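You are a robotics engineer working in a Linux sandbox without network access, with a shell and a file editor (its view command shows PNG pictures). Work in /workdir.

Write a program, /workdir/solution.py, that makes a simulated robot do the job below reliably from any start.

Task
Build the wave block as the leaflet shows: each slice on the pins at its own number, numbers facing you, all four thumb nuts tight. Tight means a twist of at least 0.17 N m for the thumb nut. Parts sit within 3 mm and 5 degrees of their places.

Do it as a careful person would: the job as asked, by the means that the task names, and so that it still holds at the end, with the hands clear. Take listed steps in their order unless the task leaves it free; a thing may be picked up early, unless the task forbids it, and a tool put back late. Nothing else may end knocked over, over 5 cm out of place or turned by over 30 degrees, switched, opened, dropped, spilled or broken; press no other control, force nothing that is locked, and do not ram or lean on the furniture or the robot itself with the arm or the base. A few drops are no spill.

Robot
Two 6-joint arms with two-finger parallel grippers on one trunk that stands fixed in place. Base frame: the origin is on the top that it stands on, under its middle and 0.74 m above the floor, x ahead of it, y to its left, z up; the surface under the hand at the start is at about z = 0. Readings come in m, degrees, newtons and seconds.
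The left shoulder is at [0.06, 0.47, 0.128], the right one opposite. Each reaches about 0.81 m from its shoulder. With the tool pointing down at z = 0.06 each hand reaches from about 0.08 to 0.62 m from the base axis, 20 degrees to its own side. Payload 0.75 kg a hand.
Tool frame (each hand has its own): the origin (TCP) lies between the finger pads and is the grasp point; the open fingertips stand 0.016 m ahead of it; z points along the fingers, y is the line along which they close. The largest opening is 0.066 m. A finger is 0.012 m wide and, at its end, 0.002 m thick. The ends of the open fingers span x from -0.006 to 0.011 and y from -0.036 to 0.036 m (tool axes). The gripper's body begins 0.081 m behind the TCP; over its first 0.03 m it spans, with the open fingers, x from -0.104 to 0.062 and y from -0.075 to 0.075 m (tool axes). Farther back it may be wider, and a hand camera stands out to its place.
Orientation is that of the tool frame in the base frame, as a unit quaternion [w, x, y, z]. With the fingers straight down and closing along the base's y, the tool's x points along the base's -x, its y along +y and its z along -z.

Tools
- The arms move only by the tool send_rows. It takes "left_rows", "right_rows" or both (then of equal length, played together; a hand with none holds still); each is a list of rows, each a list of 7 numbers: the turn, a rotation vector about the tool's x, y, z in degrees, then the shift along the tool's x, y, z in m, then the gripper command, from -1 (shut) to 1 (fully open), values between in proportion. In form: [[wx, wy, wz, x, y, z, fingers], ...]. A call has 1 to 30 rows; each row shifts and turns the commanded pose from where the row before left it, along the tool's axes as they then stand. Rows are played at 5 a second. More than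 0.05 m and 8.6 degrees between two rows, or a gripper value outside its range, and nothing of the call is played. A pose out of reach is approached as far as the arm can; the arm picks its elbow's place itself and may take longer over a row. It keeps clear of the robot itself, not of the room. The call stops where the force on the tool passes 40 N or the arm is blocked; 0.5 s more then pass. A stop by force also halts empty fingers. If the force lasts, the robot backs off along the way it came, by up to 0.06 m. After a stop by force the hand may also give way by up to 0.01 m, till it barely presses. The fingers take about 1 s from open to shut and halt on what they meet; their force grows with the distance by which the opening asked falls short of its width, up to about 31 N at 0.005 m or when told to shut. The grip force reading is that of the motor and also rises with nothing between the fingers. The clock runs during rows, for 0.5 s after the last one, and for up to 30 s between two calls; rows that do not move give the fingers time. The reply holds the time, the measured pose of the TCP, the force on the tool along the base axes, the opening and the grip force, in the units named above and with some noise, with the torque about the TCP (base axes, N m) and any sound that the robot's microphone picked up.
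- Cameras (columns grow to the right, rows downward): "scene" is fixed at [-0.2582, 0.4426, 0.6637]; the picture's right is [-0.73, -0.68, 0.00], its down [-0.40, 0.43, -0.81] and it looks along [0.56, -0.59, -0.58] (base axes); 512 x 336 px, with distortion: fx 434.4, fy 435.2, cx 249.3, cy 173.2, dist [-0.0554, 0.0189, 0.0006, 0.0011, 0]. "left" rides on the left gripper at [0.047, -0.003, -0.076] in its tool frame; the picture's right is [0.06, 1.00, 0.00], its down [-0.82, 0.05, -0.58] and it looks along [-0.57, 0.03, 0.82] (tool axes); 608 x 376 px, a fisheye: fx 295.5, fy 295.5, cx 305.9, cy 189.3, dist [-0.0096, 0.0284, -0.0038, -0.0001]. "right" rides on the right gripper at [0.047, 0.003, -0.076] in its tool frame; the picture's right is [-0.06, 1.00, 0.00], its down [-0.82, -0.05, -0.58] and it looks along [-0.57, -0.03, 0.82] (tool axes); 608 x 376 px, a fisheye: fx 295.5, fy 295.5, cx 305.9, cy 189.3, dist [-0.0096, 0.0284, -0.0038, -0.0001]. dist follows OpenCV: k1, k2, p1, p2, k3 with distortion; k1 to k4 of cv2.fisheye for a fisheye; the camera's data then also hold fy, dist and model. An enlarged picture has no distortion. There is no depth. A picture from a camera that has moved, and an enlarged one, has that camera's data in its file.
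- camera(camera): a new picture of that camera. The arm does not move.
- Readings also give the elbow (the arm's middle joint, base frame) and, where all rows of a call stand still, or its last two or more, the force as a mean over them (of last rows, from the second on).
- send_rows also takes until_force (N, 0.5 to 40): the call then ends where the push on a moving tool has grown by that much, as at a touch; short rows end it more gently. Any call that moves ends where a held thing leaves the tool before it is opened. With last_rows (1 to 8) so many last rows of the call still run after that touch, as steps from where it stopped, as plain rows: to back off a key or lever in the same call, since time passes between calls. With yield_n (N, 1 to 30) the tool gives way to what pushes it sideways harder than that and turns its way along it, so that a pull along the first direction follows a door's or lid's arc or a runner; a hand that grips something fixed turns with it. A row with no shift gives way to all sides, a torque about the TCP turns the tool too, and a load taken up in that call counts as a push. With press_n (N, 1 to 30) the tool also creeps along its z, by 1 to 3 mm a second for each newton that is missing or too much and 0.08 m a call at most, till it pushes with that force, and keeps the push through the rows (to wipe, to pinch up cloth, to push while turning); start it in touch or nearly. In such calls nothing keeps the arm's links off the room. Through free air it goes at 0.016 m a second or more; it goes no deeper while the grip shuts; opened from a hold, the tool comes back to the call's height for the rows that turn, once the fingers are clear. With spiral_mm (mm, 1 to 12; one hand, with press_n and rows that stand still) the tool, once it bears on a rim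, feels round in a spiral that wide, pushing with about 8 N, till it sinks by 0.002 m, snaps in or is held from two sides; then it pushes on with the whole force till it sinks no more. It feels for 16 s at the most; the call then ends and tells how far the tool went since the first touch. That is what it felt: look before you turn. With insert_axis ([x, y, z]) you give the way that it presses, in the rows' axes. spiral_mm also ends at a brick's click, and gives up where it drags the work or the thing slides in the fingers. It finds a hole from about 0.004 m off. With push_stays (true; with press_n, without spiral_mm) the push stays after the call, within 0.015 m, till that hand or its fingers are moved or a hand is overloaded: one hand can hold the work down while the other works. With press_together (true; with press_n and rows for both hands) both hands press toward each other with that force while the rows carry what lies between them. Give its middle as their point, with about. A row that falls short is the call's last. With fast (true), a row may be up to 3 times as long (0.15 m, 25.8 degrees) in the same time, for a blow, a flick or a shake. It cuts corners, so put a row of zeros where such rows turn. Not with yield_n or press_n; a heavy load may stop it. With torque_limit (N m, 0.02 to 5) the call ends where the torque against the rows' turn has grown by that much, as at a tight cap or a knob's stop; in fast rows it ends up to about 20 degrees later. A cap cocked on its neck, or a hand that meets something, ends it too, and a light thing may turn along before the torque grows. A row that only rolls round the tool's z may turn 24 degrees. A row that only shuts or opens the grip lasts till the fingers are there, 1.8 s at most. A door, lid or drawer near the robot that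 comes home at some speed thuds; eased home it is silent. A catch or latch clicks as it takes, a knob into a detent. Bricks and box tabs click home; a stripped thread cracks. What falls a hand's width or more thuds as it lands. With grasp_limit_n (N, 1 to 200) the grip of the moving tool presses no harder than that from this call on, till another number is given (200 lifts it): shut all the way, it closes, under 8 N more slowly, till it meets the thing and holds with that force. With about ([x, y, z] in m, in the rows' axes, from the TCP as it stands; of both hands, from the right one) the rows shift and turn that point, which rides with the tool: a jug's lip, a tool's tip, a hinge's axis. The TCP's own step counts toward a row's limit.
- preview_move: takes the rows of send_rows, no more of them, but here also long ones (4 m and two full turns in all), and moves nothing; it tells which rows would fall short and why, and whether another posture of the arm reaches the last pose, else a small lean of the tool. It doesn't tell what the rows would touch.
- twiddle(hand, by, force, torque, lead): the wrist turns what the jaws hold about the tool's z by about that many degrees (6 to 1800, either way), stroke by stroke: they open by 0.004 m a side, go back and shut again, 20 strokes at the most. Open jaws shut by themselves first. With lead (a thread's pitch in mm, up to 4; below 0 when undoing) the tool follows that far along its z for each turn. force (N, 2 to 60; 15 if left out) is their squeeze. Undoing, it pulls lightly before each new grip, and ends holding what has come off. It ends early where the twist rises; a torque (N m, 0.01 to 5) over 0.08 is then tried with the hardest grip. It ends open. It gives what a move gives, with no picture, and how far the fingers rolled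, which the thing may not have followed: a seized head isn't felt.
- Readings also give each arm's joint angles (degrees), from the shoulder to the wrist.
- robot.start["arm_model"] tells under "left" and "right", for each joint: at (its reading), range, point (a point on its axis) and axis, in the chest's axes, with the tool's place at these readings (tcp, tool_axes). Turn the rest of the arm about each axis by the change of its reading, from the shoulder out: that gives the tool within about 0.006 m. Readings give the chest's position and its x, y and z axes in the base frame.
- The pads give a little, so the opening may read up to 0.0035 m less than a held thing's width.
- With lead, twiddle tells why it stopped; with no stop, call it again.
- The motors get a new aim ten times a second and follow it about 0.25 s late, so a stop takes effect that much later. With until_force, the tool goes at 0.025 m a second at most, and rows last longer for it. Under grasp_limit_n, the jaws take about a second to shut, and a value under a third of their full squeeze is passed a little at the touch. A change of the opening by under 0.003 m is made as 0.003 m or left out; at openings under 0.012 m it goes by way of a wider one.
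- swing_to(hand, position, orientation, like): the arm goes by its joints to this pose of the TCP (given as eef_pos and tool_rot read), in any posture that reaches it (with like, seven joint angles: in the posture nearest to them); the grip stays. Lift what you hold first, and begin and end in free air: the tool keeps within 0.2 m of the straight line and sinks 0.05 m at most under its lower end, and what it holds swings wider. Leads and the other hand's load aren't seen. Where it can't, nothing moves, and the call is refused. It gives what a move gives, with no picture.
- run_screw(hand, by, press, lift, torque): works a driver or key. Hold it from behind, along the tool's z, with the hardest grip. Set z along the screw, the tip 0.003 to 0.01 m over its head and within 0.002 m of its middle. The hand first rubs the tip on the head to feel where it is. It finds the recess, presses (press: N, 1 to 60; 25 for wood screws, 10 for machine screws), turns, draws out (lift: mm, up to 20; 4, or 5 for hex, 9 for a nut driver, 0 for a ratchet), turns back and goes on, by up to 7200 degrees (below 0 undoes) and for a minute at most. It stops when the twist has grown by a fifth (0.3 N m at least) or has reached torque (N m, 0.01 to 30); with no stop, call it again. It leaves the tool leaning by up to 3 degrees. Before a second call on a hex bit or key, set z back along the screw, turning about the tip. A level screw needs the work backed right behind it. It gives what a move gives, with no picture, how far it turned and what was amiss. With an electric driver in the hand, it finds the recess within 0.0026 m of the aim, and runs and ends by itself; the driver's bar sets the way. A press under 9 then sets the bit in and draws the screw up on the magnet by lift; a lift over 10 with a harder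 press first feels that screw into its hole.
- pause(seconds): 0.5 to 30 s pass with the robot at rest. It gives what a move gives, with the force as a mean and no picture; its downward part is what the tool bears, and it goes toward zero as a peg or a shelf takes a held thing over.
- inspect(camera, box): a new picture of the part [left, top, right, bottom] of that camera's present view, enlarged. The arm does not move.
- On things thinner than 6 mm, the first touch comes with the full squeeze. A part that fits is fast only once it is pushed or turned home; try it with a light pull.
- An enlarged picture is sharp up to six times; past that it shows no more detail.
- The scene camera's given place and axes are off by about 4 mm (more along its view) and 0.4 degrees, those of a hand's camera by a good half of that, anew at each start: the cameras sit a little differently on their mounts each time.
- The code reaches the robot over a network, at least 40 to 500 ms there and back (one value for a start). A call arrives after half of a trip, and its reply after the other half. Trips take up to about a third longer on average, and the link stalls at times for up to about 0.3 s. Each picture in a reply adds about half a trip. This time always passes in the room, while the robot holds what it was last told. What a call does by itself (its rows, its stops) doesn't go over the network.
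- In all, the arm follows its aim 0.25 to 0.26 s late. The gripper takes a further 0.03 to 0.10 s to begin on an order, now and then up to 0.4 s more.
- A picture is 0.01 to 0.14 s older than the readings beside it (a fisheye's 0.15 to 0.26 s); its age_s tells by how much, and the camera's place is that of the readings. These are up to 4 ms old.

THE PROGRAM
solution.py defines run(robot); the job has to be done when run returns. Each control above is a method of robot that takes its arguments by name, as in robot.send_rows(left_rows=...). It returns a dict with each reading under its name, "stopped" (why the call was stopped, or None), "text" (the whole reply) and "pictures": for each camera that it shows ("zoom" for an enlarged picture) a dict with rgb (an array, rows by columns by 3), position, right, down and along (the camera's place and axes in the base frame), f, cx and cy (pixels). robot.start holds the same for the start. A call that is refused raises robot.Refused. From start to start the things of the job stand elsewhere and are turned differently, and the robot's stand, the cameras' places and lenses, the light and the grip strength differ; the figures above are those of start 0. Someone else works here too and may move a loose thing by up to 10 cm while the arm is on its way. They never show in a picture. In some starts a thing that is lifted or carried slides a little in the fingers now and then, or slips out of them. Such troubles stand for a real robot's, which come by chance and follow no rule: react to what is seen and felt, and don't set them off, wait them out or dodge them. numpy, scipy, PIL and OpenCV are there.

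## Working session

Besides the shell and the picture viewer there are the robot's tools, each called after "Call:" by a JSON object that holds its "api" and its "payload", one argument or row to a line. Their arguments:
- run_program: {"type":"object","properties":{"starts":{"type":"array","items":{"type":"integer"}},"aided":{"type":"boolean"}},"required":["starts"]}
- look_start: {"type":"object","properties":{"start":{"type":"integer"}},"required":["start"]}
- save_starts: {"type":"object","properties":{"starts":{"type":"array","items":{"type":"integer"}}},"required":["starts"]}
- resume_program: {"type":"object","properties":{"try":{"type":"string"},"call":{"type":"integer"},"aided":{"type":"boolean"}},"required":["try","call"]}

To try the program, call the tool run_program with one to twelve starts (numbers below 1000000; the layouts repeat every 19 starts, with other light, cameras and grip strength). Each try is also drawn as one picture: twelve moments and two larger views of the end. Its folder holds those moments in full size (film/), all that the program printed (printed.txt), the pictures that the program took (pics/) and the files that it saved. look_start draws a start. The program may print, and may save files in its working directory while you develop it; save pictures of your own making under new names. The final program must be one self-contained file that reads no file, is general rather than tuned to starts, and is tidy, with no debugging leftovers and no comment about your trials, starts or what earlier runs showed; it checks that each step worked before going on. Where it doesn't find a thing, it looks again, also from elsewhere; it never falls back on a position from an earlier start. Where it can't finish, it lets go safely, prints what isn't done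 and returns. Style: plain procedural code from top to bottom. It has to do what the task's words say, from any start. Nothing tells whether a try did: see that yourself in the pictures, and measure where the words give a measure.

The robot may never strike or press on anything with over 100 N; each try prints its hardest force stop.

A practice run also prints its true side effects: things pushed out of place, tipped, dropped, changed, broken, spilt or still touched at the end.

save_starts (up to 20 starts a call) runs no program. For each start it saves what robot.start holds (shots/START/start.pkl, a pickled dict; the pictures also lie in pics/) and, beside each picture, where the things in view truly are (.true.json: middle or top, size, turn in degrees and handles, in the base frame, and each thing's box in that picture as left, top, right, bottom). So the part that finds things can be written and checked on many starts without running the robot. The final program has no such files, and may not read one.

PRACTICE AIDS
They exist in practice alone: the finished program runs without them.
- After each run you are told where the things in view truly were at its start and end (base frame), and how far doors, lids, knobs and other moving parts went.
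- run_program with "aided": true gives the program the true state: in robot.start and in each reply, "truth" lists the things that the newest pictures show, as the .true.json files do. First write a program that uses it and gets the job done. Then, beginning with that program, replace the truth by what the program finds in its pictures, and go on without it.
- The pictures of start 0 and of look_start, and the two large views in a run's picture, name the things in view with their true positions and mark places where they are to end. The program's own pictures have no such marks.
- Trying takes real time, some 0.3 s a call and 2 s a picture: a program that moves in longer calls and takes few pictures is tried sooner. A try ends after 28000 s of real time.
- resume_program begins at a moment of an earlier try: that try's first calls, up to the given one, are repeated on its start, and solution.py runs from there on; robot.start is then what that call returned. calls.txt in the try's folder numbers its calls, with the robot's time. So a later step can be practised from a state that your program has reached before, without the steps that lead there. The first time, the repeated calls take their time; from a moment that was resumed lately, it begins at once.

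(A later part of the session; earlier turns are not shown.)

```bash
cd /workdir && cat src/70_plan.py src/89_job.py
```

```text
# ---------------------------------------------------------------- choosing grasps

def new_grasp(point, yaw, lean, width, cost, seats):
    """The pads meet the part at this point of its frame; seats tells if it can be put in place like that."""
    axes = pointing(yaw, lean)
    return {"pose": frame(np.array(point) - axes @ PAD, axes), "width": width, "lean": lean, "cost": cost, "seats": seats}


def low_grip(lean):
    """The height at which the pads take a low part, so that the fingertips just stay off what it lies on."""
    return 0.002 + 0.006 * (math.cos(math.radians(lean)) + abs(math.sin(math.radians(lean))))


def tipping_grasps(part):
    """Grasps on a fallen part; those that lean far enough the right way can give it its next quarter turn."""
    (next_up, _, _), (up, point, width) = LIES[part["kind"]][part["lie"] - 1:part["lie"] + 1]
    axes, grasps = np.array([next_up, np.cross(up, next_up), up], float).T, []
    for lean in (-40, -25, -12, 0, 12, 25, 37, 45, 53):
        for side in (0, 1):
            grasp = new_grasp((0, 0, 0), 180 * side, (lean, -lean)[side], width, abs(lean) / 100, lean > 30)
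            grasps.append(dict(grasp, pose=frame(point, axes) @ grasp["pose"]))
    return grasps


def grasps_of(part):
    grasps, leans = [], (0, -12, 12, -25, 25, -40, 40, -52, 52)
    if part["lie"]:
        grasps = tipping_grasps(part)
    elif part["kind"] == "slice":
        low = WAVE[part["number"] - 1:part["number"] + 1].min() if part["number"] else WAVE.min()
        for lean in leans:
            for height in (0.032, 0.044):
                cost = abs(lean + 12) / 25 + (height - 0.032) * 30
                grasps += [new_grasp((0, 0, height), yaw, lean, 2 * SLICE_HALF_BODY, cost, yaw == 180 and -25 <= lean <= 0)
                           for yaw in (0, 180)]
            grasps += [new_grasp((0, 0, low - 0.016), yaw, lean, 2 * SLICE_HALF_THICKNESS, 1 + abs(lean) / 25, False)
                       for yaw in (90, 270)]
    elif part["kind"] == "spacer":
        grasps = [new_grasp((0, side * y, low_grip(lean)), 180 - side * 90, lean, 2 * SPACER_HALF_WIDTH,
                            abs(lean) / 25 + abs(y - 0.01) * 30, True)
                  for side in (-1, 1) for lean in (*leans, -32, 32) for y in (0, -0.03, 0.024, 0.033)]
    elif part["kind"] == "bar":
        grasps = [new_grasp((0, y, low_grip(lean)), yaw, lean, 2 * BAR_HALF_WIDTH, abs(lean) / 25 + abs(y) * 60, False)
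                  for yaw in (90, 270) for lean in leans for y in (0, -0.02, 0.02)]
    else:
        for yaw in range(0, 360, 15):
            grasps.append(new_grasp(pointing(yaw) @ PAD * [1, 1, 0] + [0, 0, 0.009], yaw, 0, 2 * NUT_RADIUS, 0.0, True))
            grasps += [new_grasp((0, 0, low_grip(lean)), yaw, lean, 2 * NUT_RADIUS, abs(lean) / 25, False)
                       for lean in leans[1:7]]
    return grasps


def opening_for(grasp, slack):
    return min(grasp["width"] + 2 * slack, FULL_GAP)


def strain_of(arm, tool):
    """What it costs to work at this pose: near the joints' limits, stretched out, or where it has failed before."""
    joints, above = joints_for(arm, tool, 3.0), joints_for(arm, raised(tool, 0.045))
    if joints is None or above is None or above[2] < 22 or tool[2, 2] > -0.5:
        return np.inf
    spare = np.minimum(joints - JOINT_LOW, JOINT_HIGH - joints).min()
    failures = sum(np.abs(joints - failed).max() < 6 for failed in arm["failures"])
    return max(0.0, 1 - spare / 20) + max(0.0, 52 - joints[2]) / 4 + abs(joints[5]) / 300 + abs(joints[3]) / 90 + 3 * failures


def rate_grasps(job, arm, part, pose, grasps, slack, bodies, least=0.0025):
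    """The cost of each grasp on the part at this pose, with the fingers open by slack; inf where it won't do."""
    tools, own = [pose @ grasp["pose"] for grasp in grasps], [(part["shape"]["solids"], pose)]
    costs = np.array([grasp["cost"] + strain_of(arm, tool) for grasp, tool in zip(grasps, tools)])
    for gap in {opening_for(grasp, slack) for grasp in grasps}:
        chosen = [index for index in np.nonzero(costs < np.inf)[0] if opening_for(grasps[index], slack) == gap]
        if chosen:
            poses, skin = [tools[index] for index in chosen], hand_skin(job, gap)
            room, low = clearances(job, poses, skin, bodies)
            fits = (room > least) & (low > 0.0015) & (distances(carried(poses, skin), own).min(1) > 0.6 * slack)
            fits &= distances(carried(poses, job["palm skin"]), job["room"][:1], 0.03).min(1) > TRAVEL_ROOM + 0.008
            costs[chosen] += np.where(fits, 5 * np.clip(1 - room / 0.012, 0, 1) ** 2, np.inf)
    return costs


def free_spots(job, part, lie, bodies):
    """Poses on the bare table for setting the part down to lie like this, with a cost for each place."""
    grid = level_grid(0.12, 0.5, -0.46, 0.3, 0, 0.02).reshape(-1, 3)
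    yaws = {"nut": [0], "bar": [0, -20, 20], "spacer": range(0, 180, 15)}.get(None if part["lie"] else part["kind"], range(0, 360, 30))
    rest = rest_of(part["shape"], LIES[part["kind"]][lie][0])
    reach = np.max([np.linalg.norm((grid - arm["shoulder"])[:, :2], axis=1) for arm in job["arms"].values()], axis=0)
    outline = carry(rest, part["shape"]["skin"])
    outline = outline[outline[:, 2] < 0.008]
    grid_room = distances(grid + [0, 0, 0.005], bodies + job["room"], 0.06)
    spots = []
    for yaw in yaws:
        poses = [upright(x, y, 0, yaw) for x, y, _ in grid[grid_room > 0.02]]
        room = clearances(job, poses, outline + [0, 0, 0.002], bodies)[0]
        costs = np.maximum(reach - 0.5, 0)[grid_room > 0.02] * 12 + (0.06 - grid_room[grid_room > 0.02]) * 40
        spots += [(cost, pose @ rest) for cost, pose, free in zip(costs, poses, room) if free > 0.012]
    return sorted(spots, key=lambda spot: spot[0])


def poses_between(start, end, pace):
    shift, angle = apart(start, end)
    count = int(max(shift / pace, angle / 3.0)) + 1
    return [blend(start, end, (index + 1) / count) for index in range(count)]


def over_seat(job, part, goal):
    """The pose from which a part is lowered onto its goal: over its pins or studs, and a little off the slices."""
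    aside = {"slice": (0.003, 0, 0), "bar": (0, math.copysign(0.006, carry(inverse(job["plate"]), goal[:3, 3])[1]), 0)}
    return frame(job["plate"][:3, :3] @ aside.get(part["kind"], (0, 0, 0))) @ raised(goal, ENTRY[part["kind"]] + 0.013)


def bar_way(job, part, start, end, bodies):
    """A bar's poses up, across and down to the end, high enough to clear everything; or None."""
    stations = [levelled(start)] + poses_between(levelled(start), levelled(end), 0.02)
    heights, needs = np.arange(0.035, 0.2, 0.015), []
    for index, station in enumerate(stations):
        room = clearances(job, [raised(station, height) for height in heights], part["shape"]["skin"], bodies)[0]
        if room[-1] < TRAVEL_ROOM:
            return None
        gone = min(index, len(stations) - 1 - index) * 0.02
        needs.append(max([min(0.035 + gone, TRAVEL_HEIGHT), *(heights[room < TRAVEL_ROOM] + 0.015)]))
    needs = np.array([start[2, 3]] + needs + [end[2, 3]])
    needs = np.max([needs[:-2], needs[1:-1], needs[2:]], axis=0)
    needs = np.minimum(np.maximum.accumulate(needs), np.maximum.accumulate(needs[::-1])[::-1])
    corners = [start] + [raised(station, need) for station, need in zip(stations, needs)]
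    way = [pose for first, second in zip(corners, corners[1:]) for pose in poses_between(first, second, 0.021)]
    return way + way[-1:] + poses_between(way[-1], end, 0.012)


def left_end_first(pose):
    return pose if pose[1, 1] > 0 else pose @ upright(0, 0, 0, 180)


def rate_pair(job, part, pose, goal, slack, bodies):
    """The cost of taking a bar from this pose to its goal by both ends, and each hand's grasp for it."""
    pose, total, chosen, way = left_end_first(pose), 0.0, {}, None
    for hand, side in zip(HANDS, (1, -1)):
        arm = job["arms"][hand]
        grasps = [new_grasp((0, side * (STUD_X + 0.002), low_grip(lean)), 180 + side * 90, lean, 2 * BAR_HALF_WIDTH,
                            abs(lean + 5) / 25, True) for lean in (12, 0, -12, -25, -40)]
        costs = rate_grasps(job, arm, part, pose, grasps, slack, bodies)
        if costs.min() < np.inf:
            costs += rate_grasps(job, arm, part, goal, grasps, SEAT_SLACK, bodies)
            way = way or bar_way(job, part, pose, over_seat(job, part, goal), bodies)
        for index in np.nonzero(costs < np.inf)[0]:
            tools = [step @ grasps[index]["pose"] for step in way or ()]
            path = [joints_for(arm, tool, 2.0) for tool in tools]
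            if (not way or any(joints is None or joints[2] < 27 for joints in path)
                    or clearances(job, tools, hand_skin(job, 2 * BAR_HALF_WIDTH), bodies)[0].min() < 0.003):
                costs[index] = np.inf
        total, chosen[hand] = total + costs.min(), grasps[costs.argmin()]
        if total == np.inf:
            break
    return total, chosen


def plan_strokes(job, arm, seat, bodies):
    """The longest stroke that the open fingers have room for round a nut's seat: its cost, first pose and angle."""
    bearing = math.degrees(math.atan2(*(seat[:2, 3] - arm["shoulder"][:2])[::-1]))
    tools = [frame(seat[:3, 3] + [0, 0, NUT_TOOL_HEIGHT], pointing(bearing - angle)) for angle in range(-150, 151, 5)]
    room = clearances(job, tools, hand_skin(job, NUT_GAP), bodies)[0]
    sideways = clearances(job, [raised(tool, 0.005) for tool in tools], hand_skin(job, NUT_GAP), bodies)[0]
    for least in (0.003, 0.001):
        for stroke in STROKES:
            count = stroke // 5 + 3
            starts = [first for first in range(len(tools) - count) if room[first:first + count].min() > least]
            if starts:
                first = max(starts, key=lambda first: sideways[first:first + count].min() - 1e-5 * abs(first + count / 2 - 30))
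                return strain_of(arm, tools[first + count // 2]) + 45 / stroke, tools[first], stroke
    return np.inf, None, 0


def rate_seats(job, arm, part, goal, grasps, bodies):
    """The cost of each grasp for putting the part in its place with one hand."""
    costs, seating = np.full(len(grasps), np.inf), [index for index, grasp in enumerate(grasps) if grasp["seats"]]
    if part["kind"] == "nut" and not part["lie"]:
        costs[seating] = plan_strokes(job, arm, goal, bodies)[0]
    elif seating:
        costs[seating] = rate_grasps(job, arm, part, goal, [grasps[index] for index in seating], SEAT_SLACK, bodies)
    return costs


def plan_move(job, part, goals, slack, direct=True):
    """How to get the part to one of its goals: the hands' grasps, and the goal or a spot on the way; or None."""
    arms, grasps, bodies = job["arms"], grasps_of(part), bodies_of(resting(job), part)
    picks, seats, plans, way = {}, {}, [(np.inf, {})], "tip" if part["lie"] else "seat"
    if part["lie"]:
        goals = [spot for _, spot in free_spots(job, part, part["lie"] - 1, bodies)[:48]]
    for hand, arm in arms.items():
        picks[hand] = rate_grasps(job, arm, part, part["pose"], grasps, slack, bodies)
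        costs = np.array([rate_seats(job, arm, part, goal, grasps, bodies) for goal in goals])
        seats[hand], total = costs.min(0), picks[hand] + costs
        row, index = np.unravel_index(total.argmin(), total.shape)
        plans.append((total[row, index], {"grasps": {hand: grasps[index]}, "goal": goals[row], "way": way}))
    least = min(costs.min() for costs in seats.values())
    if part["kind"] == "bar":
        part["pose"], least = left_end_first(part["pose"]), 2.0
        cost, pair = rate_pair(job, part, part["pose"], goals[0], slack, bodies)
        plans.append((cost, {"grasps": pair, "goal": goals[0], "way": "seat"}))
    plans = plans if direct else plans[:1]
    if min(costs.min() for costs in picks.values()) + min(least, 50.0) + REGRASP_COST < min(plan[0] for plan in plans):
        plans += plans_by_table(job, part, goals[0], grasps, bodies, picks, seats)
    cost, plan = min(plans, key=lambda plan: plan[0])
    note('plan', name_of(part), part['pose'][:2,3], 'cost', float(cost), *([plan['way'], plan['goal'][:2,3], [(h, g['lean'], round(g['width']*1000)) for h,g in plan['grasps'].items()]] if plan else []))
    return dict(plan, part=part, slack=slack) if cost < np.inf else None


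def cheapest_grasp(job, part, spot, grasps, bodies, costs):
    """The best of the grasps that have a finite cost for a hand so far, when used at the spot too."""
    best = np.inf, None
    for hand, own in costs.items():
        chosen = [index for index in np.argsort(own)[:14] if own[index] < np.inf]
        if chosen:
            total = own[chosen] + rate_grasps(job, job["arms"][hand], part, spot, [grasps[index] for index in chosen],
                                              PICK_SLACK, bodies, 0.005)
            if total.min() < best[0]:
                best = total.min(), {hand: grasps[chosen[total.argmin()]]}
    return best


def plans_by_table(job, part, goal, grasps, bodies, picks, seats):
    """Ways that set the part down first: where it can be taken for seating, or at least taken anew."""
    plans, complete = [], 0
    for spot_cost, spot in free_spots(job, part, part["lie"], bodies)[:500]:
        if complete >= 25:
            break
        if apart(spot, part["pose"])[0] < 0.015 and apart(spot, part["pose"])[1] < 20:
            continue
        if part["kind"] == "bar":
            second = rate_pair(job, part, spot, goal, PICK_SLACK, bodies)[0]
        else:
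            second = cheapest_grasp(job, part, spot, grasps, bodies, seats)[0]
        if second == np.inf and len(plans) >= 25:
            continue
        first, chosen = cheapest_grasp(job, part, spot, grasps, bodies, picks)
        if first < np.inf:
            complete += second < np.inf
            plans.append((REGRASP_COST + spot_cost + first + min(second, 50.0),
                          {"grasps": chosen, "goal": spot, "way": "table"}))
    return plans


def plan_slide(job, part, slack):
    """A grasp anywhere on a bar that lies too close to things, and a freer pose to slide it to; or None."""
    bodies, pose = bodies_of(resting(job), part), part["pose"]
    grasps = [new_grasp((0, y, low_grip(lean)), yaw, lean, 2 * BAR_HALF_WIDTH, abs(lean) / 25 + abs(y) * 5, False)
              for yaw in (90, 270) for lean in (0, -12, 12, -25, 25) for y in np.linspace(-0.156, 0.156, 13)]
    picks = {hand: rate_grasps(job, arm, part, pose, grasps, slack, bodies) for hand, arm in job["arms"].items()}
    outline = part["shape"]["skin"][part["shape"]["skin"][:, 2] > 0.008]
    plans = [(np.inf, None)]
    for across in (-0.03, -0.015, 0.015, 0.03):
        for along in (0.0, -0.04, 0.04):
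            way = poses_between(pose, pose @ frame((across, along, 0)), 0.005)
            room = clearances(job, [pose] + way, outline, bodies)[0]
            if room.min() > min(room[0], 0.004) - 0.001 and room[-1] > room[0] + 0.004:
                cost, chosen = cheapest_grasp(job, part, way[-1], grasps, bodies, picks)
                plans.append((cost + 300 * (0.02 - room[-1]) + 10 * abs(along),
                              {"part": part, "grasps": chosen, "goal": way[-1], "way": "slide", "slack": slack}))
    cost, plan = min(plans, key=lambda plan: plan[0])
    note('slide', cost, plan and [(plan['goal']-pose)[:2,3], [(h, g['lean'], g['pose'][1,3]) for h,g in plan['grasps'].items()]])
    return plan if cost < np.inf else None


def seat_of(kind, index):
    """Where a part belongs, in the plate's frame; index counts the places of its kind."""
    if kind == "slice":
        return frame((pin_x(index + 1), 0, PLATE_HEIGHT))
    if kind == "spacer":
        return frame(((-STUD_X, STUD_X)[index], 0, PLATE_HEIGHT))
    if kind == "bar":
        return upright(0, (-ROW_HALF_SPACING, ROW_HALF_SPACING)[index], PLATE_HEIGHT + FOOT_HEIGHT, 90)
    x, y = ((-1, -1), (1, 1), (-1, 1), (1, -1))[index]
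    return frame((x * STUD_X, y * ROW_HALF_SPACING, PLATE_HEIGHT + 2 * FOOT_HEIGHT))


def goals_of(job, kind, index):
    """The poses in the room at which a part sits on its place."""
    return [job["plate"] @ seat_of(kind, index) @ upright(0, 0, 0, yaw) for yaw in ([0, 180] if kind == "spacer" else [0])]


def parts_for(job, kind, index):
    """The loose parts that fit a place, the handiest first."""
    parts = loose_parts(job, kind)
    if kind == "slice" or not parts:
        return [part for part in parts if part["number"] == index + 1] or [part for part in parts if part["lie"]]
    seats = [goals_of(job, kind, later)[0][:2, 3] for later in range(index, KIT[kind])][:len(parts)]
    first = linear_sum_assignment([[np.sum((part["pose"][:2, 3] - seat) ** 2) for part in parts] for seat in seats])[1][0]
    return parts[first:] + parts[:first]


def plan_next(job, kind, index):
    """The next move toward filling a place; if the part is hemmed in, a neighbour goes first. None if there is none."""
    parts, goals = parts_for(job, kind, index), goals_of(job, kind, index)
    for slack in (PICK_SLACK, TIGHT_SLACK):
        for part in parts:
            plan = plan_move(job, part, goals, slack)
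            if plan:
                return plan
    for part in parts:
        plan = plan_slide(job, part, TIGHT_SLACK) if kind == "bar" else None
        if plan:
            return plan
        outline = carry(part["pose"], part["shape"]["skin"])
        gaps = [(distances(outline, bodies_of([other]), 0.08).min(), other) for other in loose_parts(job) if other is not part]
        for gap, other in sorted(gaps, key=lambda near: near[0]):
            later = goals_of(job, other["kind"], (other["number"] or KIT[other["kind"]]) - 1)
            plan = plan_move(job, other, later, TIGHT_SLACK, direct=False) if gap < 0.06 else None
            if plan:
                return plan
    return None


# ---------------------------------------------------------------- the job

def new_job(robot):
    arms = {hand: new_arm(robot.start, hand) for hand in HANDS}
    # The very tips may come nearer to what a part lies on than the rest of the hand may come to anything.
    fingers = np.minimum(skin_of(finger_solids(0.0)[2:], 0.007), [1, 1, FINGER_SECTIONS[0, 4] - 0.0025])
    job = {"robot": robot, "arms": arms, "shapes": kit_shapes(), "room": room_bodies(arms),
           "finger skin": fingers, "palm skin": skin_of([box(*limits) for limits in HAND_BOXES], 0.018),
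           "plate": None, "parts": [], "fixtures": [], "views": [], "clutter": np.zeros((2, 2), np.float32)}
    take_readings(job, robot.start)
    for hand, arm in arms.items():
        arm["aim"] = aim_for(arm, arm["joints"])
        mount_camera(arm, robot.start["pictures"][hand])
    return job


def survey(job):
    """Look over the table with both hands, learn the arms' errors from the plate and find the parts."""
    for hand in ("right", "left"):
        make_way_for(job, hand)
        for x, y, yaw, lean in SURVEY[hand]:
            if not travel(job, hand, viewpoint((x, y, 0), yaw, lean, 0.31)):
                job["views"].append(look(job, hand))
                sight_plate(job, job["views"][-1])
    for view in job["views"]:
        place_view(job["arms"][view["hand"]], view)
    for hand in HANDS:
        learn_table_tone(job, hand)
    leaflet = find_leaflet(job, job["views"])
    job["fixtures"] = [new_part(job, "plate", job["plate"])] + ([leaflet] if leaflet else [])
    job["parts"] = search(job, job["views"], WORK_AREA, [], False)
    map_clutter(job, job["views"])
    note('found', {k: KIT[k]-lacking(job['parts'],k) for k in KIT})
    checkpoint(job, 'survey')


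def give_back(job, hands, origin):
    """After a move has failed, set the part back where it was taken; returns whether the hands could do that."""
    arms = [job["arms"][hand] for hand in hands]
    if not all(arm["held"] for arm in arms):
        return False
    note('FAILED', name_of(arms[0]['held']), [(arm['gap'], arm['pose'][:3,3].round(3).tolist()) for arm in arms])
    checkpoint(job, 'failed')
    for _ in range(3):
        set_gap(job, hands, 0.0)
        if not all(is_holding(arm) for arm in arms):
            break
        if put_down(job, hands, origin):
            return True
    note('LOST', name_of(arms[0]['held']), arms[0]['held']['pose'][:3,3], job['robot'].camera(camera='scene') and 0)
    let_go(job, hands, PICK_SLACK)
    return False


def carry_out(job, plan):
    """Make a planned move, and if it fails, find out where that has left the part."""
    part, hands, way = plan["part"], list(plan["grasps"]), plan["way"]
    if not pick(job, part, plan["grasps"], plan["slack"]):
        note('NOT PICKED', name_of(part), part['doubtful'])
        blame(job, plan, part["pose"])
        return
    origin, place = at_rest(part), inverse(job["plate"]) @ plan["goal"] if way == "seat" else None
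    if way == "seat":
        done = screw_on(job, hands[0], place) if part["kind"] == "nut" else seat(job, hands, place)
    else:
        done = (slide if way == "slide" else put_down)(job, hands, plan["goal"])
    if done and way == "tip":
        part["lie"] -= 1
        part["doubtful"] = part["misread"] = part["kind"] == "slice"
    elif not done:
        blame(job, plan, plan["goal"])
        if not give_back(job, hands, origin):
            part["pose"] = raised(part["pose"], min(0.0, origin[2, 3] + 0.03 - part["pose"][2, 3]))
            locate(job, part, place)


def blame(job, plan, pose):
    """Note that the plan's grasps have failed on the part at this pose, so that others are preferred from now on."""
    for hand, grasp in plan["grasps"].items():
        job["arms"][hand]["failures"].append(solve_joints(job["arms"][hand], pose @ grasp["pose"]))


def install(job, kind, index):
    """Fill a place on the plate with a part of its kind; returns whether that was done."""
    for _ in range(16):
        clear_doubts(job)
        if not parts_for(job, kind, index):
            find_missing(job, [kind], job["plate"][:2, 3])
        plan = plan_next(job, kind, index)
        if plan is None:
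            return False
        carry_out(job, plan)
        if sum(part["kind"] == kind and part["place"] is not None for part in job["parts"]) > index:
            checkpoint(job, '%s%d' % (kind, index))
            return True
    return False


def build(job):
    """Follow the leaflet; returns the steps that are left undone."""
    steps = [(kind, index) for kind, count in KIT.items() for index in range(count)]
    survey(job)
    find_missing(job, KIT, job["plate"][:2, 3])
    while steps and install(job, *steps[0]):
        steps.pop(0)
    nuts = [part for part in job["parts"] if part["kind"] == "nut" and part["place"] is not None]
    for nut in nuts:
        go_over(job, nut)
    return ([f"{kind} {index + 1} is not on" for kind, index in steps]
            + ["a nut is not tight" for nut in nuts if not nut["tight"]]
            + ["a nut may not be all the way down" for nut in nuts if nut["doubtful"]])


def run(robot):
    job = new_job(robot)
    undone = build(job)
    for hand, arm in job["arms"].items():
        travel(job, hand, home_of(arm))
    print("Not done: " + "; ".join(undone) + "." if undone else "The wave block is built and its four nuts are tight.")
```

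```bash
cd /workdir && cat src/75_handle.py src/80_nuts.py; cat devlog.py build.py
```

```text
# ---------------------------------------------------------------- taking and setting down

def lookout(job, arm, tool):
    """A clear pose behind a grasp from which the camera sees what the fingers will meet, or None."""
    skin, bodies = hand_skin(job, FULL_GAP), bodies_of(resting(job))
    for back in (0.03, 0.0, 0.06):
        for height in np.arange(max(0.04 - back, 0.0), 0.2, 0.01):
            path = way_up(arm, tool, tool[2, 3] - back * tool[2, 2] + height, back)
            if path and clearances(job, [tool_at(arm, path[-1])], skin, bodies)[0][0] > TRAVEL_ROOM + 0.001:
                return tool_at(arm, path[-1])
    return None


def refit(job, view, part):
    """Fit a loose part anew; returns how well the view bears it out, or None if it shows too little of it."""
    blockers = bodies_of(job["parts"] + job["fixtures"], part)
    guess = slid_to_ends(job, [view], part, at_rest(part), blockers)
    whole = len(visible_edges(dict(view, clear=np.ones_like(view["clear"])), part["shape"], guess, ())[0])
    fit = fit_pose([view], part["shape"], guess, level_spread(guess, 4, 3), blockers, (9, 6, 4, 2.5, 1.5, 1.5))
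    note('  refit', name_of(part), (fit['pose'][:3,3]-at_rest(part)[:3,3])*1000, yaw_of(inverse(guess)@fit['pose']), fit['support'], fit['count'], whole)
    if fit["count"] < max(25, (0.2 if part["kind"] == "bar" else 0.35) * whole):
        return None
    if fit["support"] > SEEN:
        part["pose"] = fit["pose"]
    return fit["support"]


def is_misread(job, view, part):
    """Whether this view shows another number on a slice, or shows it the other way round."""
    scores = number_scores(job, view, part["pose"], bodies_of(resting(job), part))
    note('  number', part['number'], scores[part['number'] - 1, 0], 'best', int(scores.argmax()) // 2 + 1, int(scores.argmax()) % 2, np.sort(scores.ravel())[-2:])
    return scores.max() > max(0.6, scores[part["number"] - 1, 0] + 0.15)


def observe(job, hand, focus):
    """Look at a part and the loose ones around it; returns whether it is there as it was thought to be."""
    view = look(job, hand)
    clear_clutter(job, [view])
    for part in loose_parts(job):
        if part is not focus and apart(part["pose"], focus["pose"])[0] < 0.12:
            support = refit(job, view, part)
            part["doubtful"] |= support is not None and support < 0.6 * GONE
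    support = refit(job, view, focus)
    focus["doubtful"] = support is None or support <= SEEN
    if focus["number"] and not focus["doubtful"] and is_misread(job, view, focus):
        focus["doubtful"] = focus["misread"] = True
    return not focus["doubtful"]


def reach_for(job, part, grasps, slack):
    """Bring the open fingers round a part, looking on the way; returns its pose as each hand sees it, or None."""
    arms, seen = job["arms"], {}
    for hand, grasp in grasps.items():
        arms[hand]["grip"] = grip_for(opening_for(grasp, slack) + 0.02)
        above = lookout(job, arms[hand], part["pose"] @ grasp["pose"])
        if above is None or travel(job, hand, above) or not observe(job, hand, part):
            return None
        seen[hand] = part["pose"]
    for hand, grasp in grasps.items():
        arms[hand]["grip"], part["pose"] = grip_for(opening_for(grasp, slack)), seen[hand]
        if travel(job, hand, raised(seen[hand] @ grasp["pose"], 0.0025), careful=True):
            return None
        support = refit(job, look(job, hand), part)
        part["doubtful"] = support is not None and support < GONE
        if part["doubtful"] or apart(seen[hand] @ grasp["pose"], part["pose"] @ grasp["pose"])[0] > 0.008:
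            return None
        seen[hand] = part["pose"]
    settle(job, {hand: seen[hand] @ grasp["pose"] for hand, grasp in grasps.items()}, 0.0015, 0.7, 3)
    return seen


def is_holding(arm):
    return arm["grasp"]["width"] - 0.006 < arm["gap"] < arm["grasp"]["width"] + 0.002


def pick(job, part, grasps, slack):
    """Take the part with each hand that has a grasp; returns whether all of them hold it."""
    make_way_for(job, next(iter(grasps)))
    seen = reach_for(job, part, grasps, slack)
    if not seen:
        return False
    set_gap(job, grasps, 0.0)
    for hand, grasp in grasps.items():
        slip = step_of(inverse(job["arms"][hand]["pose"]) @ seen[hand] @ grasp["pose"])
        job["arms"][hand].update(held=part, grasp=grasp, hold=pose_of(slip * [1, 0, 1, 0, 1, 0]) @ inverse(grasp["pose"]))
        note('gripped', name_of(part), hand, job['arms'][hand]['gap']*1000, grasp['width']*1000, slip/spread(1,1))
    if not all(is_holding(job["arms"][hand]) for hand in grasps):
        let_go(job, grasps, slack)
        part["doubtful"] = True
    return not part["doubtful"]


def let_go(job, hands, slack):
    for hand in hands:
        job["arms"][hand]["held"] = None
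        gap = opening_for(job["arms"][hand]["grasp"], slack)
    set_gap(job, hands, gap)


def held_pose(arm):
    return arm["pose"] @ arm["hold"]


def check_hold(job, hand, view):
    """Fit the held part in a view of its hand, as it may have slid between the pads; returns whether it was seen."""
    arm, blockers = job["arms"][hand], bodies_of(resting(job))
    hold = inverse(view["tool"]) @ slid_to_ends(job, [view], arm["held"], view["tool"] @ arm["hold"], blockers)
    pads, closing = carry(inverse(hold), PAD), np.abs(hold[1, :3])
    shape, sigma = shape_about(arm["held"]["shape"], pads), spread(3.0 - 1.5 * closing, 0.7 + 2.3 * closing)
    slides = [(0, 0, 0)] + [(x, z, angle) for z in (0, 0.007) for x in (0, -0.005, 0.005) for angle in (0, -7, 7)][1:]
    best = {"support": 0.0}
    for x, z, angle in slides:
        slid = frame(PAD + [x, 0, z], turn("y", angle)) @ frame(-PAD) @ hold @ frame(pads)
        fit = fit_pose([view], shape, view["tool"] @ slid, sigma, blockers, (10, 8, 6, 4, 2.5, 1.5, 1.5))
        if fit["support"] > best["support"] + 0.04:
            best = fit
        if best["support"] > 0.6:
            break
    note('  hold', *([step_of(inverse(view['tool'] @ arm['hold'] @ frame(pads)) @ best['pose'])/spread(1,1), best['support'], best['count'], (x, z, angle)] if 'pose' in best else ['unseen']))
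    if best["support"] < SEEN:
        return False
    arm["hold"] = inverse(view["tool"]) @ best["pose"] @ frame(-pads)
    arm["held"]["pose"] = held_pose(arm)
    return True


def carry_to(job, hands, goal, careful):
    """Take what one hand or both hold to a pose, over whatever is in the way; returns why not, or None."""
    arms = [job["arms"][hand] for hand in hands]
    if len(arms) == 1:
        return travel(job, arms[0]["hand"], goal @ inverse(arms[0]["hold"]), careful)
    start = blend(held_pose(arms[0]), held_pose(arms[1]), 0.5)
    way = bar_way(job, arms[0]["held"], start, goal, bodies_of(resting(job)))
    paths = {arm["hand"]: [joints_for(arm, pose @ inverse(start) @ arm["pose"], -3.0) for pose in way or ()] for arm in arms}
    if not way or any(joints is None for path in paths.values() for joints in path):
        return "no clear way"
    return play(job, paths, still=1)


def lead(job, goals, height, pace=0.006, **options):
    """Take what the hands hold straight to this height over its goal as each hand knows it."""
    return glide(job, {hand: raised(goal, height) @ inverse(job["arms"][hand]["hold"]) for hand, goal in goals.items()},
                 pace, **options)


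def height_over(arm, goal):
    """How high the held part is over its goal, at the place where this hand grips it."""
    return arm["pose"][2, 3] - (goal @ inverse(arm["hold"]))[2, 3]


def put_down(job, hands, spot):
    """Set what the hands hold on the table; returns whether it got there."""
    part, goals = job["arms"][hands[0]]["held"], dict.fromkeys(hands, spot)
    if carry_to(job, hands, raised(spot, 0.018), False):
        return False
    for hand in hands:
        check_hold(job, hand, look(job, hand))
    if lead(job, goals, 0.007, still=1) or lead(job, goals, -0.002, 0.004, free=False):
        return False
    note('put', name_of(part), (part['pose'][:3,3]-spot[:3,3])*1000, job['arms'][hands[0]]['force'])
    let_go(job, hands, PICK_SLACK)
    part["pose"], part["rest"] = lying_like(part["pose"], spot), spot
    return True


def slide(job, hands, spot):
    """Slide what the hands hold over the table to a spot; returns whether it got there."""
    part = job["arms"][hands[0]]["held"]
    stop = lead(job, dict.fromkeys(hands, spot), 0.0, 0.005, free=False)
    let_go(job, hands, TIGHT_SLACK)
    part["pose"] = at_rest(part)
    return not stop


# ---------------------------------------------------------------- seating

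def work_shape(job):
    """The plate with the slices, spacers and bars that sit on it, as one shape."""
    shape = dict(job["shapes"]["plate"])
    for part in job["parts"]:
        if part["place"] is not None and part["kind"] != "nut":
            own, place = part["shape"], part["place"]
            shape["points"] = np.vstack([shape["points"], carry(place, own["points"][::2])])
            shape["tangents"] = np.vstack([shape["tangents"], own["tangents"][::2] @ place[:3, :3].T])
            shape["solids"] = shape["solids"] + [solid_of(carry(place, solid["corners"])) for solid in own["solids"]]
    return shape


def local_plate(job, view):
    """The plate's pose as this view shows it, which takes out the arm's errors at this place."""
    blockers = bodies_of([part for part in job["parts"] if part["place"] is None or part["kind"] == "nut"])
    fit = fit_pose([view], work_shape(job), job["plate"], spread((3, 3, 1.5), 0.3), blockers, (8, 6, 4, 2.5, 1.5, 1.5))
    note('  plate', step_of(inverse(job['plate'])@fit['pose'])/spread(1,1), fit['support'], fit['count'])
    return fit["pose"] if fit["support"] > 0.4 else job["plate"]


def meet_pins(job, hands, place):
    """Sight the held part and its place, and lower it till it bears on its pins or has entered them.

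    Returns the pose at which it will sit as each hand sees it, or None if the hands were stopped.
    """
    goals, entry = {}, ENTRY[job["arms"][hands[0]]["held"]["kind"]]
    for hand in hands:
        view = look(job, hand)
        check_hold(job, hand, view)
        goals[hand] = local_plate(job, view) @ place
    for height in (0.007, 0.003):
        if lead(job, goals, entry + height, still=1):
            return None
        note('  off', *[step_of(inverse(goals[h] @ inverse(job['arms'][h]['hold']) @ frame(PAD)) @ job['arms'][h]['pose'] @ frame(PAD))/spread(1,1) for h in hands])
    stop = lead(job, goals, entry - 0.0055, 0.003, free=False)
    note('  enter', *[(1000 * (height_over(job['arms'][h], goals[h]) - entry), *job['arms'][h]['force']) for h in hands])
    return None if stop else goals


def feel_down(job, hand, force, width):
    """Press down and feel round in a spiral this wide (m) till what the hand holds sinks onto its pins."""
    arm = job["arms"][hand]
    reply = job["robot"].send_rows(**{hand + "_rows": [[0.0] * 6 + [arm["grip"]]] * 3}, press_n=force,
                                   spiral_mm=1000 * width, insert_axis=[float(value) for value in -arm["aim"][2, :3]])
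    note('  spiral', reply['t'], reply['text'][reply['text'].find('tool went'):][:75].replace('\n',' '))
    take_readings(job, reply)
    lose_aim(arm)


def lower_onto(job, hands, place):
    """Lower the held slice, spacer or bar onto its pins or studs; returns whether it is seen to be down."""
    arms, goals = [job["arms"][hand] for hand in hands], meet_pins(job, hands, place)
    if not goals:
        return False
    entered = ENTRY[arms[0]["held"]["kind"]] - 0.0025
    for arm in arms:
        if height_over(arm, goals[arm["hand"]]) > entered:
            feel_down(job, arm["hand"], *((8, 0.004) if len(arms) == 1 else (6, 0.003)))
    if not all(height_over(arm, goals[arm["hand"]]) < entered and is_holding(arm) for arm in arms):
        return False
    below = {arm["hand"]: raised(held_pose(arm), -height_over(arm, goals[arm["hand"]])) for arm in arms}
    lead(job, below, -0.003, 0.005, free=False)
    note('  down', *[(1000 * height_over(job['arms'][h], goals[h]), *job['arms'][h]['force']) for h in hands])
    for hand in hands:
        check_hold(job, hand, look(job, hand))
    return all(height_over(arm, goals[arm["hand"]]) < 0.005 and is_holding(arm) for arm in arms)


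def lift_off(job, hands, place):
    """Raise the held part straight off its pins for another go; returns whether the hands still have it."""
    arms = [job["arms"][hand] for hand in hands]
    if not all(is_holding(arm) for arm in arms):
        return False
    height = (job["plate"] @ place)[2, 3] + ENTRY[arms[0]["held"]["kind"]] + 0.012
    stop = lead(job, {arm["hand"]: raised(held_pose(arm), -held_pose(arm)[2, 3]) for arm in arms}, height, still=1)
    return not stop and all(is_holding(arm) and held_pose(arm)[2, 3] > height - 0.007 for arm in arms)


def is_seated(job, view, part, place, slack=0.0035):
    """Whether the view shows the part on its place; a view from above tells its height only within slack (m)."""
    goal = local_plate(job, view) @ place
    fit = fit_pose([view], part["shape"], goal, spread(2, 2), bodies_of(job["parts"] + job["fixtures"], part))
    note('  seated', name_of(part), step_of(inverse(goal) @ fit['pose'])/spread(1,1), fit['support'], fit['count'])
    shift = fit["pose"][:3, 3] - goal[:3, 3]
    return (fit["count"] >= 20 and fit["support"] > 0.4 and np.linalg.norm(shift[:2]) < 0.003
            and abs(shift[2]) < slack and apart(goal, fit["pose"])[1] < 4)


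def seat(job, hands, place):
    """Put the held slice, spacer or bar on its place in the plate's frame; returns whether it sits there."""
    part = job["arms"][hands[0]]["held"]
    if carry_to(job, hands, over_seat(job, part, job["plate"] @ place), True):
        return False
    for _ in range(4):
        if lower_onto(job, hands, place):
            break
        if not lift_off(job, hands, place):
            return False
    else:
        return False
    let_go(job, hands, SEAT_SLACK)
    part["pose"], part["place"] = job["plate"] @ place, place
    for hand in hands:
        rise(job, hand, 0.06)
    if not all(is_seated(job, look(job, hand), part, place) for hand in hands):
        part["place"] = None
    return part["place"] is not None


# ---------------------------------------------------------------- the thumb nuts

def start_thread(job, hand, place, stroke, feel):
    """Set the held nut on its stud and give it a first turn; returns its seat's middle if a pull shows that it holds."""
    arm, goals = job["arms"][hand], meet_pins(job, [hand], place)
    if not goals:
        return None
    if feel or height_over(arm, goals[hand]) > ENTRY["nut"] + 0.0002:
        feel_down(job, hand, 6, 0.003)
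        lead(job, {hand: held_pose(arm)}, -0.001, 0.003, free=False)
    before = held_pose(arm)
    if height_over(arm, goals[hand]) > ENTRY["nut"] + 0.003 or roll(job, hand, stroke, 0.0, 12) or not is_holding(arm):
        return None
    after = held_pose(arm)
    lead(job, {hand: after}, 0.007, 0.004, free=False)
    risen = held_pose(arm)[2, 3] - after[2, 3]
    note('  pulled', risen*1000, (after[:3,3]-before[:3,3])*1000, (after[:3,3]-goals[hand][:3,3])*1000, arm['force'], arm['gap'])
    if risen > 0.002 and check_hold(job, hand, look(job, hand)):
        risen = height_over(arm, goals[hand]) - ENTRY["nut"] + 0.002
    return np.append((before + after)[:2, 3] / 2, goals[hand][2, 3]) if risen <= 0.002 and is_holding(arm) else None


def find_on_stud(job, hand, nut, place):
    """Look whether a nut that has left the fingers sits on its stud; returns its seat's middle if so."""
    job["arms"][hand]["held"] = None
    set_gap(job, [hand], NUT_GAP)
    rise(job, hand, 0.03)
    view = look(job, hand)
    goal = local_plate(job, view) @ place
    fit = fit_pose([view], nut["shape"], raised(goal, 0.005), spread((1, 1, 3), 1), bodies_of(resting(job), nut))
    shift = fit["pose"][:3, 3] - goal[:3, 3]
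    note('  on stud', shift*1000, fit['support'], fit['count'])
    return goal[:3, 3] if fit["support"] > 0.55 and np.linalg.norm(shift[:2]) < 0.002 else None


def wind_back(job, hand, tool):
    """Open the fingers and bring them back to the start of the stroke, centred on the nut; returns whether they are."""
    arm = job["arms"][hand]
    joints = joints_for(arm, tool, -5.0)
    roll(job, hand, joints[5] - arm["joints"][5], NUT_GAP, 24)
    if apart(arm["pose"], tool)[0] > 0.003 or not arm["aim known"]:
        settle(job, {hand: tool}, 0.0015, 1.0, 3)
        play(job, {hand: [joints, joints]})
    elif apart(arm["pose"], tool)[0] > 0.0016:
        play(job, {hand: [joints, joints]})
    note('  back', (arm['pose'][:3,3]-tool[:3,3])*1000, arm['joints'][5]-joints[5])
    return apart(arm["pose"], tool)[0] < 0.005


def try_twist(job, hand):
    """Grip the nut and turn it on in small steps till it is firm or the pads slip; returns the twist that it bore."""
    arm, twists, borne = job["arms"][hand], [0.0, 0.0], 0.0
    for _ in range(13):
        if roll(job, hand, 4, 0.0, 4) or not is_holding(arm):
            break
        twists.append(arm["torque"][2])
        borne = max(borne, min(twists[-3:]), FIRM * (min(twists[-2:]) > FIRM))
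        note('   twist', arm['joints'][5], arm['torque'], arm['force'], arm['gap']*1000, arm['pose'][:3,3]*1000)
        if borne >= FIRM or borne > TIGHT and twists[-1] < borne - 0.08:
            break
    return borne


def tighten(job, nut, snug):
    """Turn a nut on its thread, stroke by stroke, till it is tight, and take the hand off it."""
    hand, tool, stroke = nut["turning"]
    arm, misses, nut["tight"] = job["arms"][hand], 0, False
    for _ in range(3600 // stroke):
        if not wind_back(job, hand, tool):
            misses += 1
        elif snug:
            twist = try_twist(job, hand)
            nut["tight"], snug = twist > TIGHT, twist > SNUG
        else:
            snug = bool(roll(job, hand, stroke, 0.0, 12, torque_limit=SNUG))
            nut["turned"] += stroke
            note('  stroke', arm['joints'][5], arm['gap']*1000, (arm['pose'][:3,3]-tool[:3,3])*1000, arm['torque'][2])
        misses += arm["gap"] < 2 * NUT_RADIUS - 0.006
        if nut["tight"] or misses >= 3:
            break
    roll(job, hand, -2, NUT_GAP, 24)
    rise(job, hand, 0.06)
    nut["doubtful"] = nut["turned"] < LEAST_TURN or not is_seated(job, look(job, hand), nut, nut["place"], 0.007)
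    checkpoint(job, 'tightened')


def screw_on(job, hand, place):
    """Put the held nut on its stud and tighten it; returns whether it has taken its thread."""
    arm = job["arms"][hand]
    nut, middle = arm["held"], None
    _, tool, stroke = plan_strokes(job, arm, job["plate"] @ place, bodies_of(resting(job)))
    if not stroke:
        return False
    place = frame(place[:3, 3], turn("z", yaw_of(inverse(job["plate"]) @ tool @ arm["hold"])))
    note('nut', hand, 'stroke', stroke, joints_for(arm, tool))
    for attempt in range(3):
        if carry_to(job, [hand], over_seat(job, nut, job["plate"] @ place), True):
            return False
        middle = start_thread(job, hand, place, stroke, attempt > 0)
        if middle is not None or not lift_off(job, [hand], place):
            break
    if middle is None and not is_holding(arm):
        middle = find_on_stud(job, hand, nut, place)
    if middle is None:
        return False
    arm["held"] = None
    tool = frame(middle + [0, 0, NUT_TOOL_HEIGHT], tool[:3, :3])
    nut.update(pose=job["plate"] @ place, place=place, turning=(hand, tool, stroke), turned=stroke)
    checkpoint(job, 'threaded')
    tighten(job, nut, False)
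    return True


def go_over(job, nut):
    """Come back to a nut that is on its stud and try it once more, as its neighbours may have eased it."""
    hand, tool, stroke = nut["turning"]
    arm, middle = job["arms"][hand], tool @ frame(rotation=turn("z", stroke / 2))
    make_way_for(job, hand)
    arm["grip"] = grip_for(NUT_GAP + 0.004)
    if travel(job, hand, raised(middle, NUT_HEIGHT + 0.004), careful=True):
        return
    settle(job, {hand: raised(middle, NUT_HEIGHT + 0.004)}, 0.0015, 1.0, 3)
    if not glide(job, {hand: middle}, 0.006, still=1):
        tighten(job, nut, True)

# ======== development wrapper (not part of the final program)
import pickle as _pickle, time as _time, traceback as _tb
_LOG = []; _NOTES = []
def note(*a):
    s = ' '.join(np.array2string(np.asarray(x), precision=2, suppress_small=True, max_line_width=200) if isinstance(x, (np.ndarray, tuple)) else ('%.2f' % x if isinstance(x, float) else str(x)) for x in a)
    _NOTES.append('[%d] %s' % (len(_LOG), s))
    if globals().get('ECHO'): print(_NOTES[-1])
    else: open('notes.txt', 'a').write(_NOTES[-1] + '\n')
def _strip(r):
    e = dict(r); e['pictures'] = {c: {a: b for a, b in p.items() if a != 'rgb'} for c, p in r['pictures'].items()}; e['text'] = r.get('text', '')[-600:]
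    return e
class _Spy:
    def __init__(s, robot): s._r = robot; s.start = robot.start; s.Refused = robot.Refused
    def __getattr__(s, name):
        def f(**k):
            try: r = getattr(s._r, name)(**k)
            except s.Refused as e:
                _LOG.append({'call': name, 'args': k, 'refused': str(e)}); note('REFUSED', name, str(e)[:200]); raise
            _LOG.append({'call': name, 'args': k, 'reply': _strip(r), 'real': _time.time(), 'cpu': _time.process_time()})
            if r.get('stopped'): note('stopped:', str(r['stopped'])[:150])
            return r
        return f
def checkpoint(job, name):
    note('checkpoint', name)
    if not globals().get('ECHO'): _pickle.dump({k: v for k, v in job.items() if k not in ('robot', 'views')}, open('job_%s_%d.pkl' % (name, len(_LOG)), 'wb'))
_run = run
def run(robot):
    t0 = _time.time()
    try: _run(_Spy(robot))
    except Exception: print(_tb.format_exc()[-900:]); note(_tb.format_exc())
    finally:
        _pickle.dump({'log': _LOG, 'start': _strip(robot.start)}, open('log.pkl', 'wb'))
        print('calls', len(_LOG), 'real', int(_time.time() - t0), 'cpu', int(_time.process_time()))
def load_job(robot, path):
    job = _pickle.load(open(path, 'rb')); job['robot'] = robot; job['views'] = []; take_readings(job, robot.start); return job
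import sys, glob, re
def source(extra=None):
    s = ''.join(open(f).read() + '\n' for f in sorted(glob.glob('/workdir/src/*.py')))
    return s + (open('/workdir/' + extra).read() if extra else '')
if __name__ == '__main__':
    if sys.argv[1:] == ['final']:
        s = ''.join(l for l in source().splitlines(True) if not re.match(r'\s*(note|checkpoint)\(', l))
        s = re.sub(r'\n{4,}', '\n\n\n', s).rstrip() + '\n'
    else: s = source(sys.argv[1] if sys.argv[1:] else None) + open('/workdir/devlog.py').read()
    compile(s, 'solution.py', 'exec'); open('/workdir/solution.py', 'w').write(s); print(len(s.splitlines()), 'lines')
```

```bash
cd /workdir && sed -n 1,48p runs/020_start7/notes.txt | cut -c1-190; cat t41.py; ls runs/020_start7/pics | tr '\n' ' ' | cut -c1-2500
```

```text
[56]   leaflet [ 0.52 -0.19] [ 0.53 -0.19] -90.12 0.55
[56] found {'slice': 12, 'spacer': 2, 'bar': 2, 'nut': 4}
[56] checkpoint survey
[56] plan slice 6 [0.32 0.04] cost 0.30 seat [ 0.27 -0.19] [('right', -12, 44)]
[59]   refit a nut [-1.71  2.64  0.5 ] -0.02 0.64 86 85
[59]   refit slice 7 [-0.59  2.3  -0.49] -0.65 0.74 168 167
[59]   refit slice 9 [0. 0. 0.] 0.00 0.00 0 0
[59]   refit slice 6 [ 0.14  1.83 -0.36] -0.01 0.68 166 166
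[59]   number 6 0.84 best 6 0 [0.44 0.84]
[60]    settle 0 [-0.55 -0.63  0.7 ] 0.29
[62]   refit slice 6 [ 0.17  0.13 -0.16] 0.10 0.66 154 165
[62]    settle 0 [-0.61  0.46  4.03] 0.15
[63]    settle 1 [0.88 0.25 0.62] 0.35
[64] gripped slice 6 right 43.00 44.00 [ 0.9   1.13  0.27  0.2  -0.28 -0.03]
[69] TEST dropped slice 6 [0.33 0.04 0.09]
[78]   again slice 11 0.81 3 [-0.43 -0.1   0.41]
[78]   again a nut 0.21 2 [ 0.25 -2.16 -0.48]
[78]   again slice 7 0.74 3 [ 0.54 -0.74 -1.56]
[78]   again slice 9 0.74 2 [-0.42 -1.53 -1.02]
[78] search_again [0.33 0.04] 4 [('a nut', 1, [0.359, 0.291], 0.67)]
[78] checkpoint again
[78] missing {'slice': 1} [[ 0.25  0.32]
 [ 0.25  0.38]
 [ 0.27  0.45]
 [ 0.67  0.4 ]
 [ 0.67 -0.61]]
[86]   again a nut 0.16 4 [0.05 1.43 0.09]
[86] search_again [0.25 0.32] 4 [('a nut', 1, [0.218, 0.093], 0.64)]
[86] checkpoint again
[94] search_again [0.25 0.38] 4 []
[94] checkpoint again
[102] search_again [0.27 0.45] 4 []
[102] checkpoint again
[110] search_again [0.67 0.4 ] 4 []
[110] checkpoint again
[118]   again slice 2 0.77 2 [-0.71  0.6  -2.4 ]
[118]   again slice 7 0.73 3 [ 0.54 -1.12  1.31]
[118]   again slice 9 0.74 3 [ 0.3  -0.86 -1.41]
[118]   again a nut 0.33 4 [-1.02  1.63  0.05]
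[118] search_again [0.28 0.08] 4 [('a slice', 1, [0.258, 0.048], 0.61)]
[118] checkpoint again
[122] plan a nut [0.22 0.09] cost inf
[122] plan a nut [0.22 0.09] cost inf
[122] TEST no plan
[122] TEST end {'slice': 0, 'spacer': 0, 'bar': 0, 'nut': 0} [('a nut', 1), ('a slice', 1)]
[122] plan a nut [ 0.03 -0.15] cost 0.52 seat [ 0.24 -0.04] [('right', 0, 24)]
[123] no route right [ 0.32 -0.47  0.27] [ 0.03 -0.15  0.06]
[123] TEST no pick
exec(open('dev.py').read())
R=Replay(sys.argv[1]); fs=[R.log[int(i)-1]['file'] for i in sys.argv[4:]]; mont(fs,'v/m.png',int(sys.argv[2]),float(sys.argv[3]))
000_left.json 000_left.png 000_right.json 000_right.png 000_scene.json 000_scene.png 003_right.json 003_right.png 006_right.json 006_right.png 008_right.json 008_right.png 011_right.json 011_right.png 013_right.json 013_right.png 015_right.json 015_right.png 018_right.json 018_right.png 020_right.json 020_right.png 022_right.json 022_right.png 025_right.json 025_right.png 027_right.json 027_right.png 030_right.json 030_right.png 032_right.json 032_right.png 035_right.json 035_right.png 037_right.json 037_right.png 041_left.json 041_left.png 044_left.json 044_left.png 046_left.json 046_left.png 049_left.json 049_left.png 051_left.json 051_left.png 053_left.json 053_left.png 056_left.json 056_left.png 059_left.json 059_left.png 061_left.json 061_left.png 063_left.json 063_left.png 066_left.json 066_left.png 068_left.json 068_left.png 072_right.json 072_right.png 076_right.json 076_right.png 084_scene.json 084_scene.png 088_left.json 088_left.png 090_left.json 090_left.png 093_left.json 093_left.png 095_left.json 095_left.png 098_left.json 098_left.png 100_left.json 100_left.png 103_left.json 103_left.png 105_left.json 105_left.png 108_left.json 108_left.png 110_left.json 110_left.png 112_left.json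 112_left.png 115_left.json 115_left.png 118_left.json 118_left.png 120_left.json 120_left.png 122_left.json 122_left.png 124_left.json 124_left.png 127_left.json 127_left.png 129_left.json 129_left.png 131_left.json 131_left.png 134_left.json 134_left.png 137_left.json 137_left.png 139_left.json 139_left.png 141_left.json 141_left.png 143_left.json 143_left.png 146_zoom.json 146_zoom.png 148_zoom.json 148_zoom.png 151_right.json 151_right.png 154_right.json 154_right.png 161_scene.json 161_scene.png 163_right.json 163_right.png 165_right.json 165_right.png 167_right.json 167_right.png 170_right.json 170_right.png 174_zoom.json 174_zoom.png 176_zoom.json 176_zoom.png 179_right.json 179_right.png 182_right.json 182_right.png 191_scene.json 191_scene.png 193_right.json 193_right.png 195_right.json 195_right.png 197_right.json 197_right.png 199_right.json 199_right.png 203_zoom.json 203_zoom.png 205_zoom.json 205_zoom.png 
```

```bash
cd /workdir && python3 t41.py runs/020_start7 2 1.2 72 74 76 78
```

```text
(no output)
```

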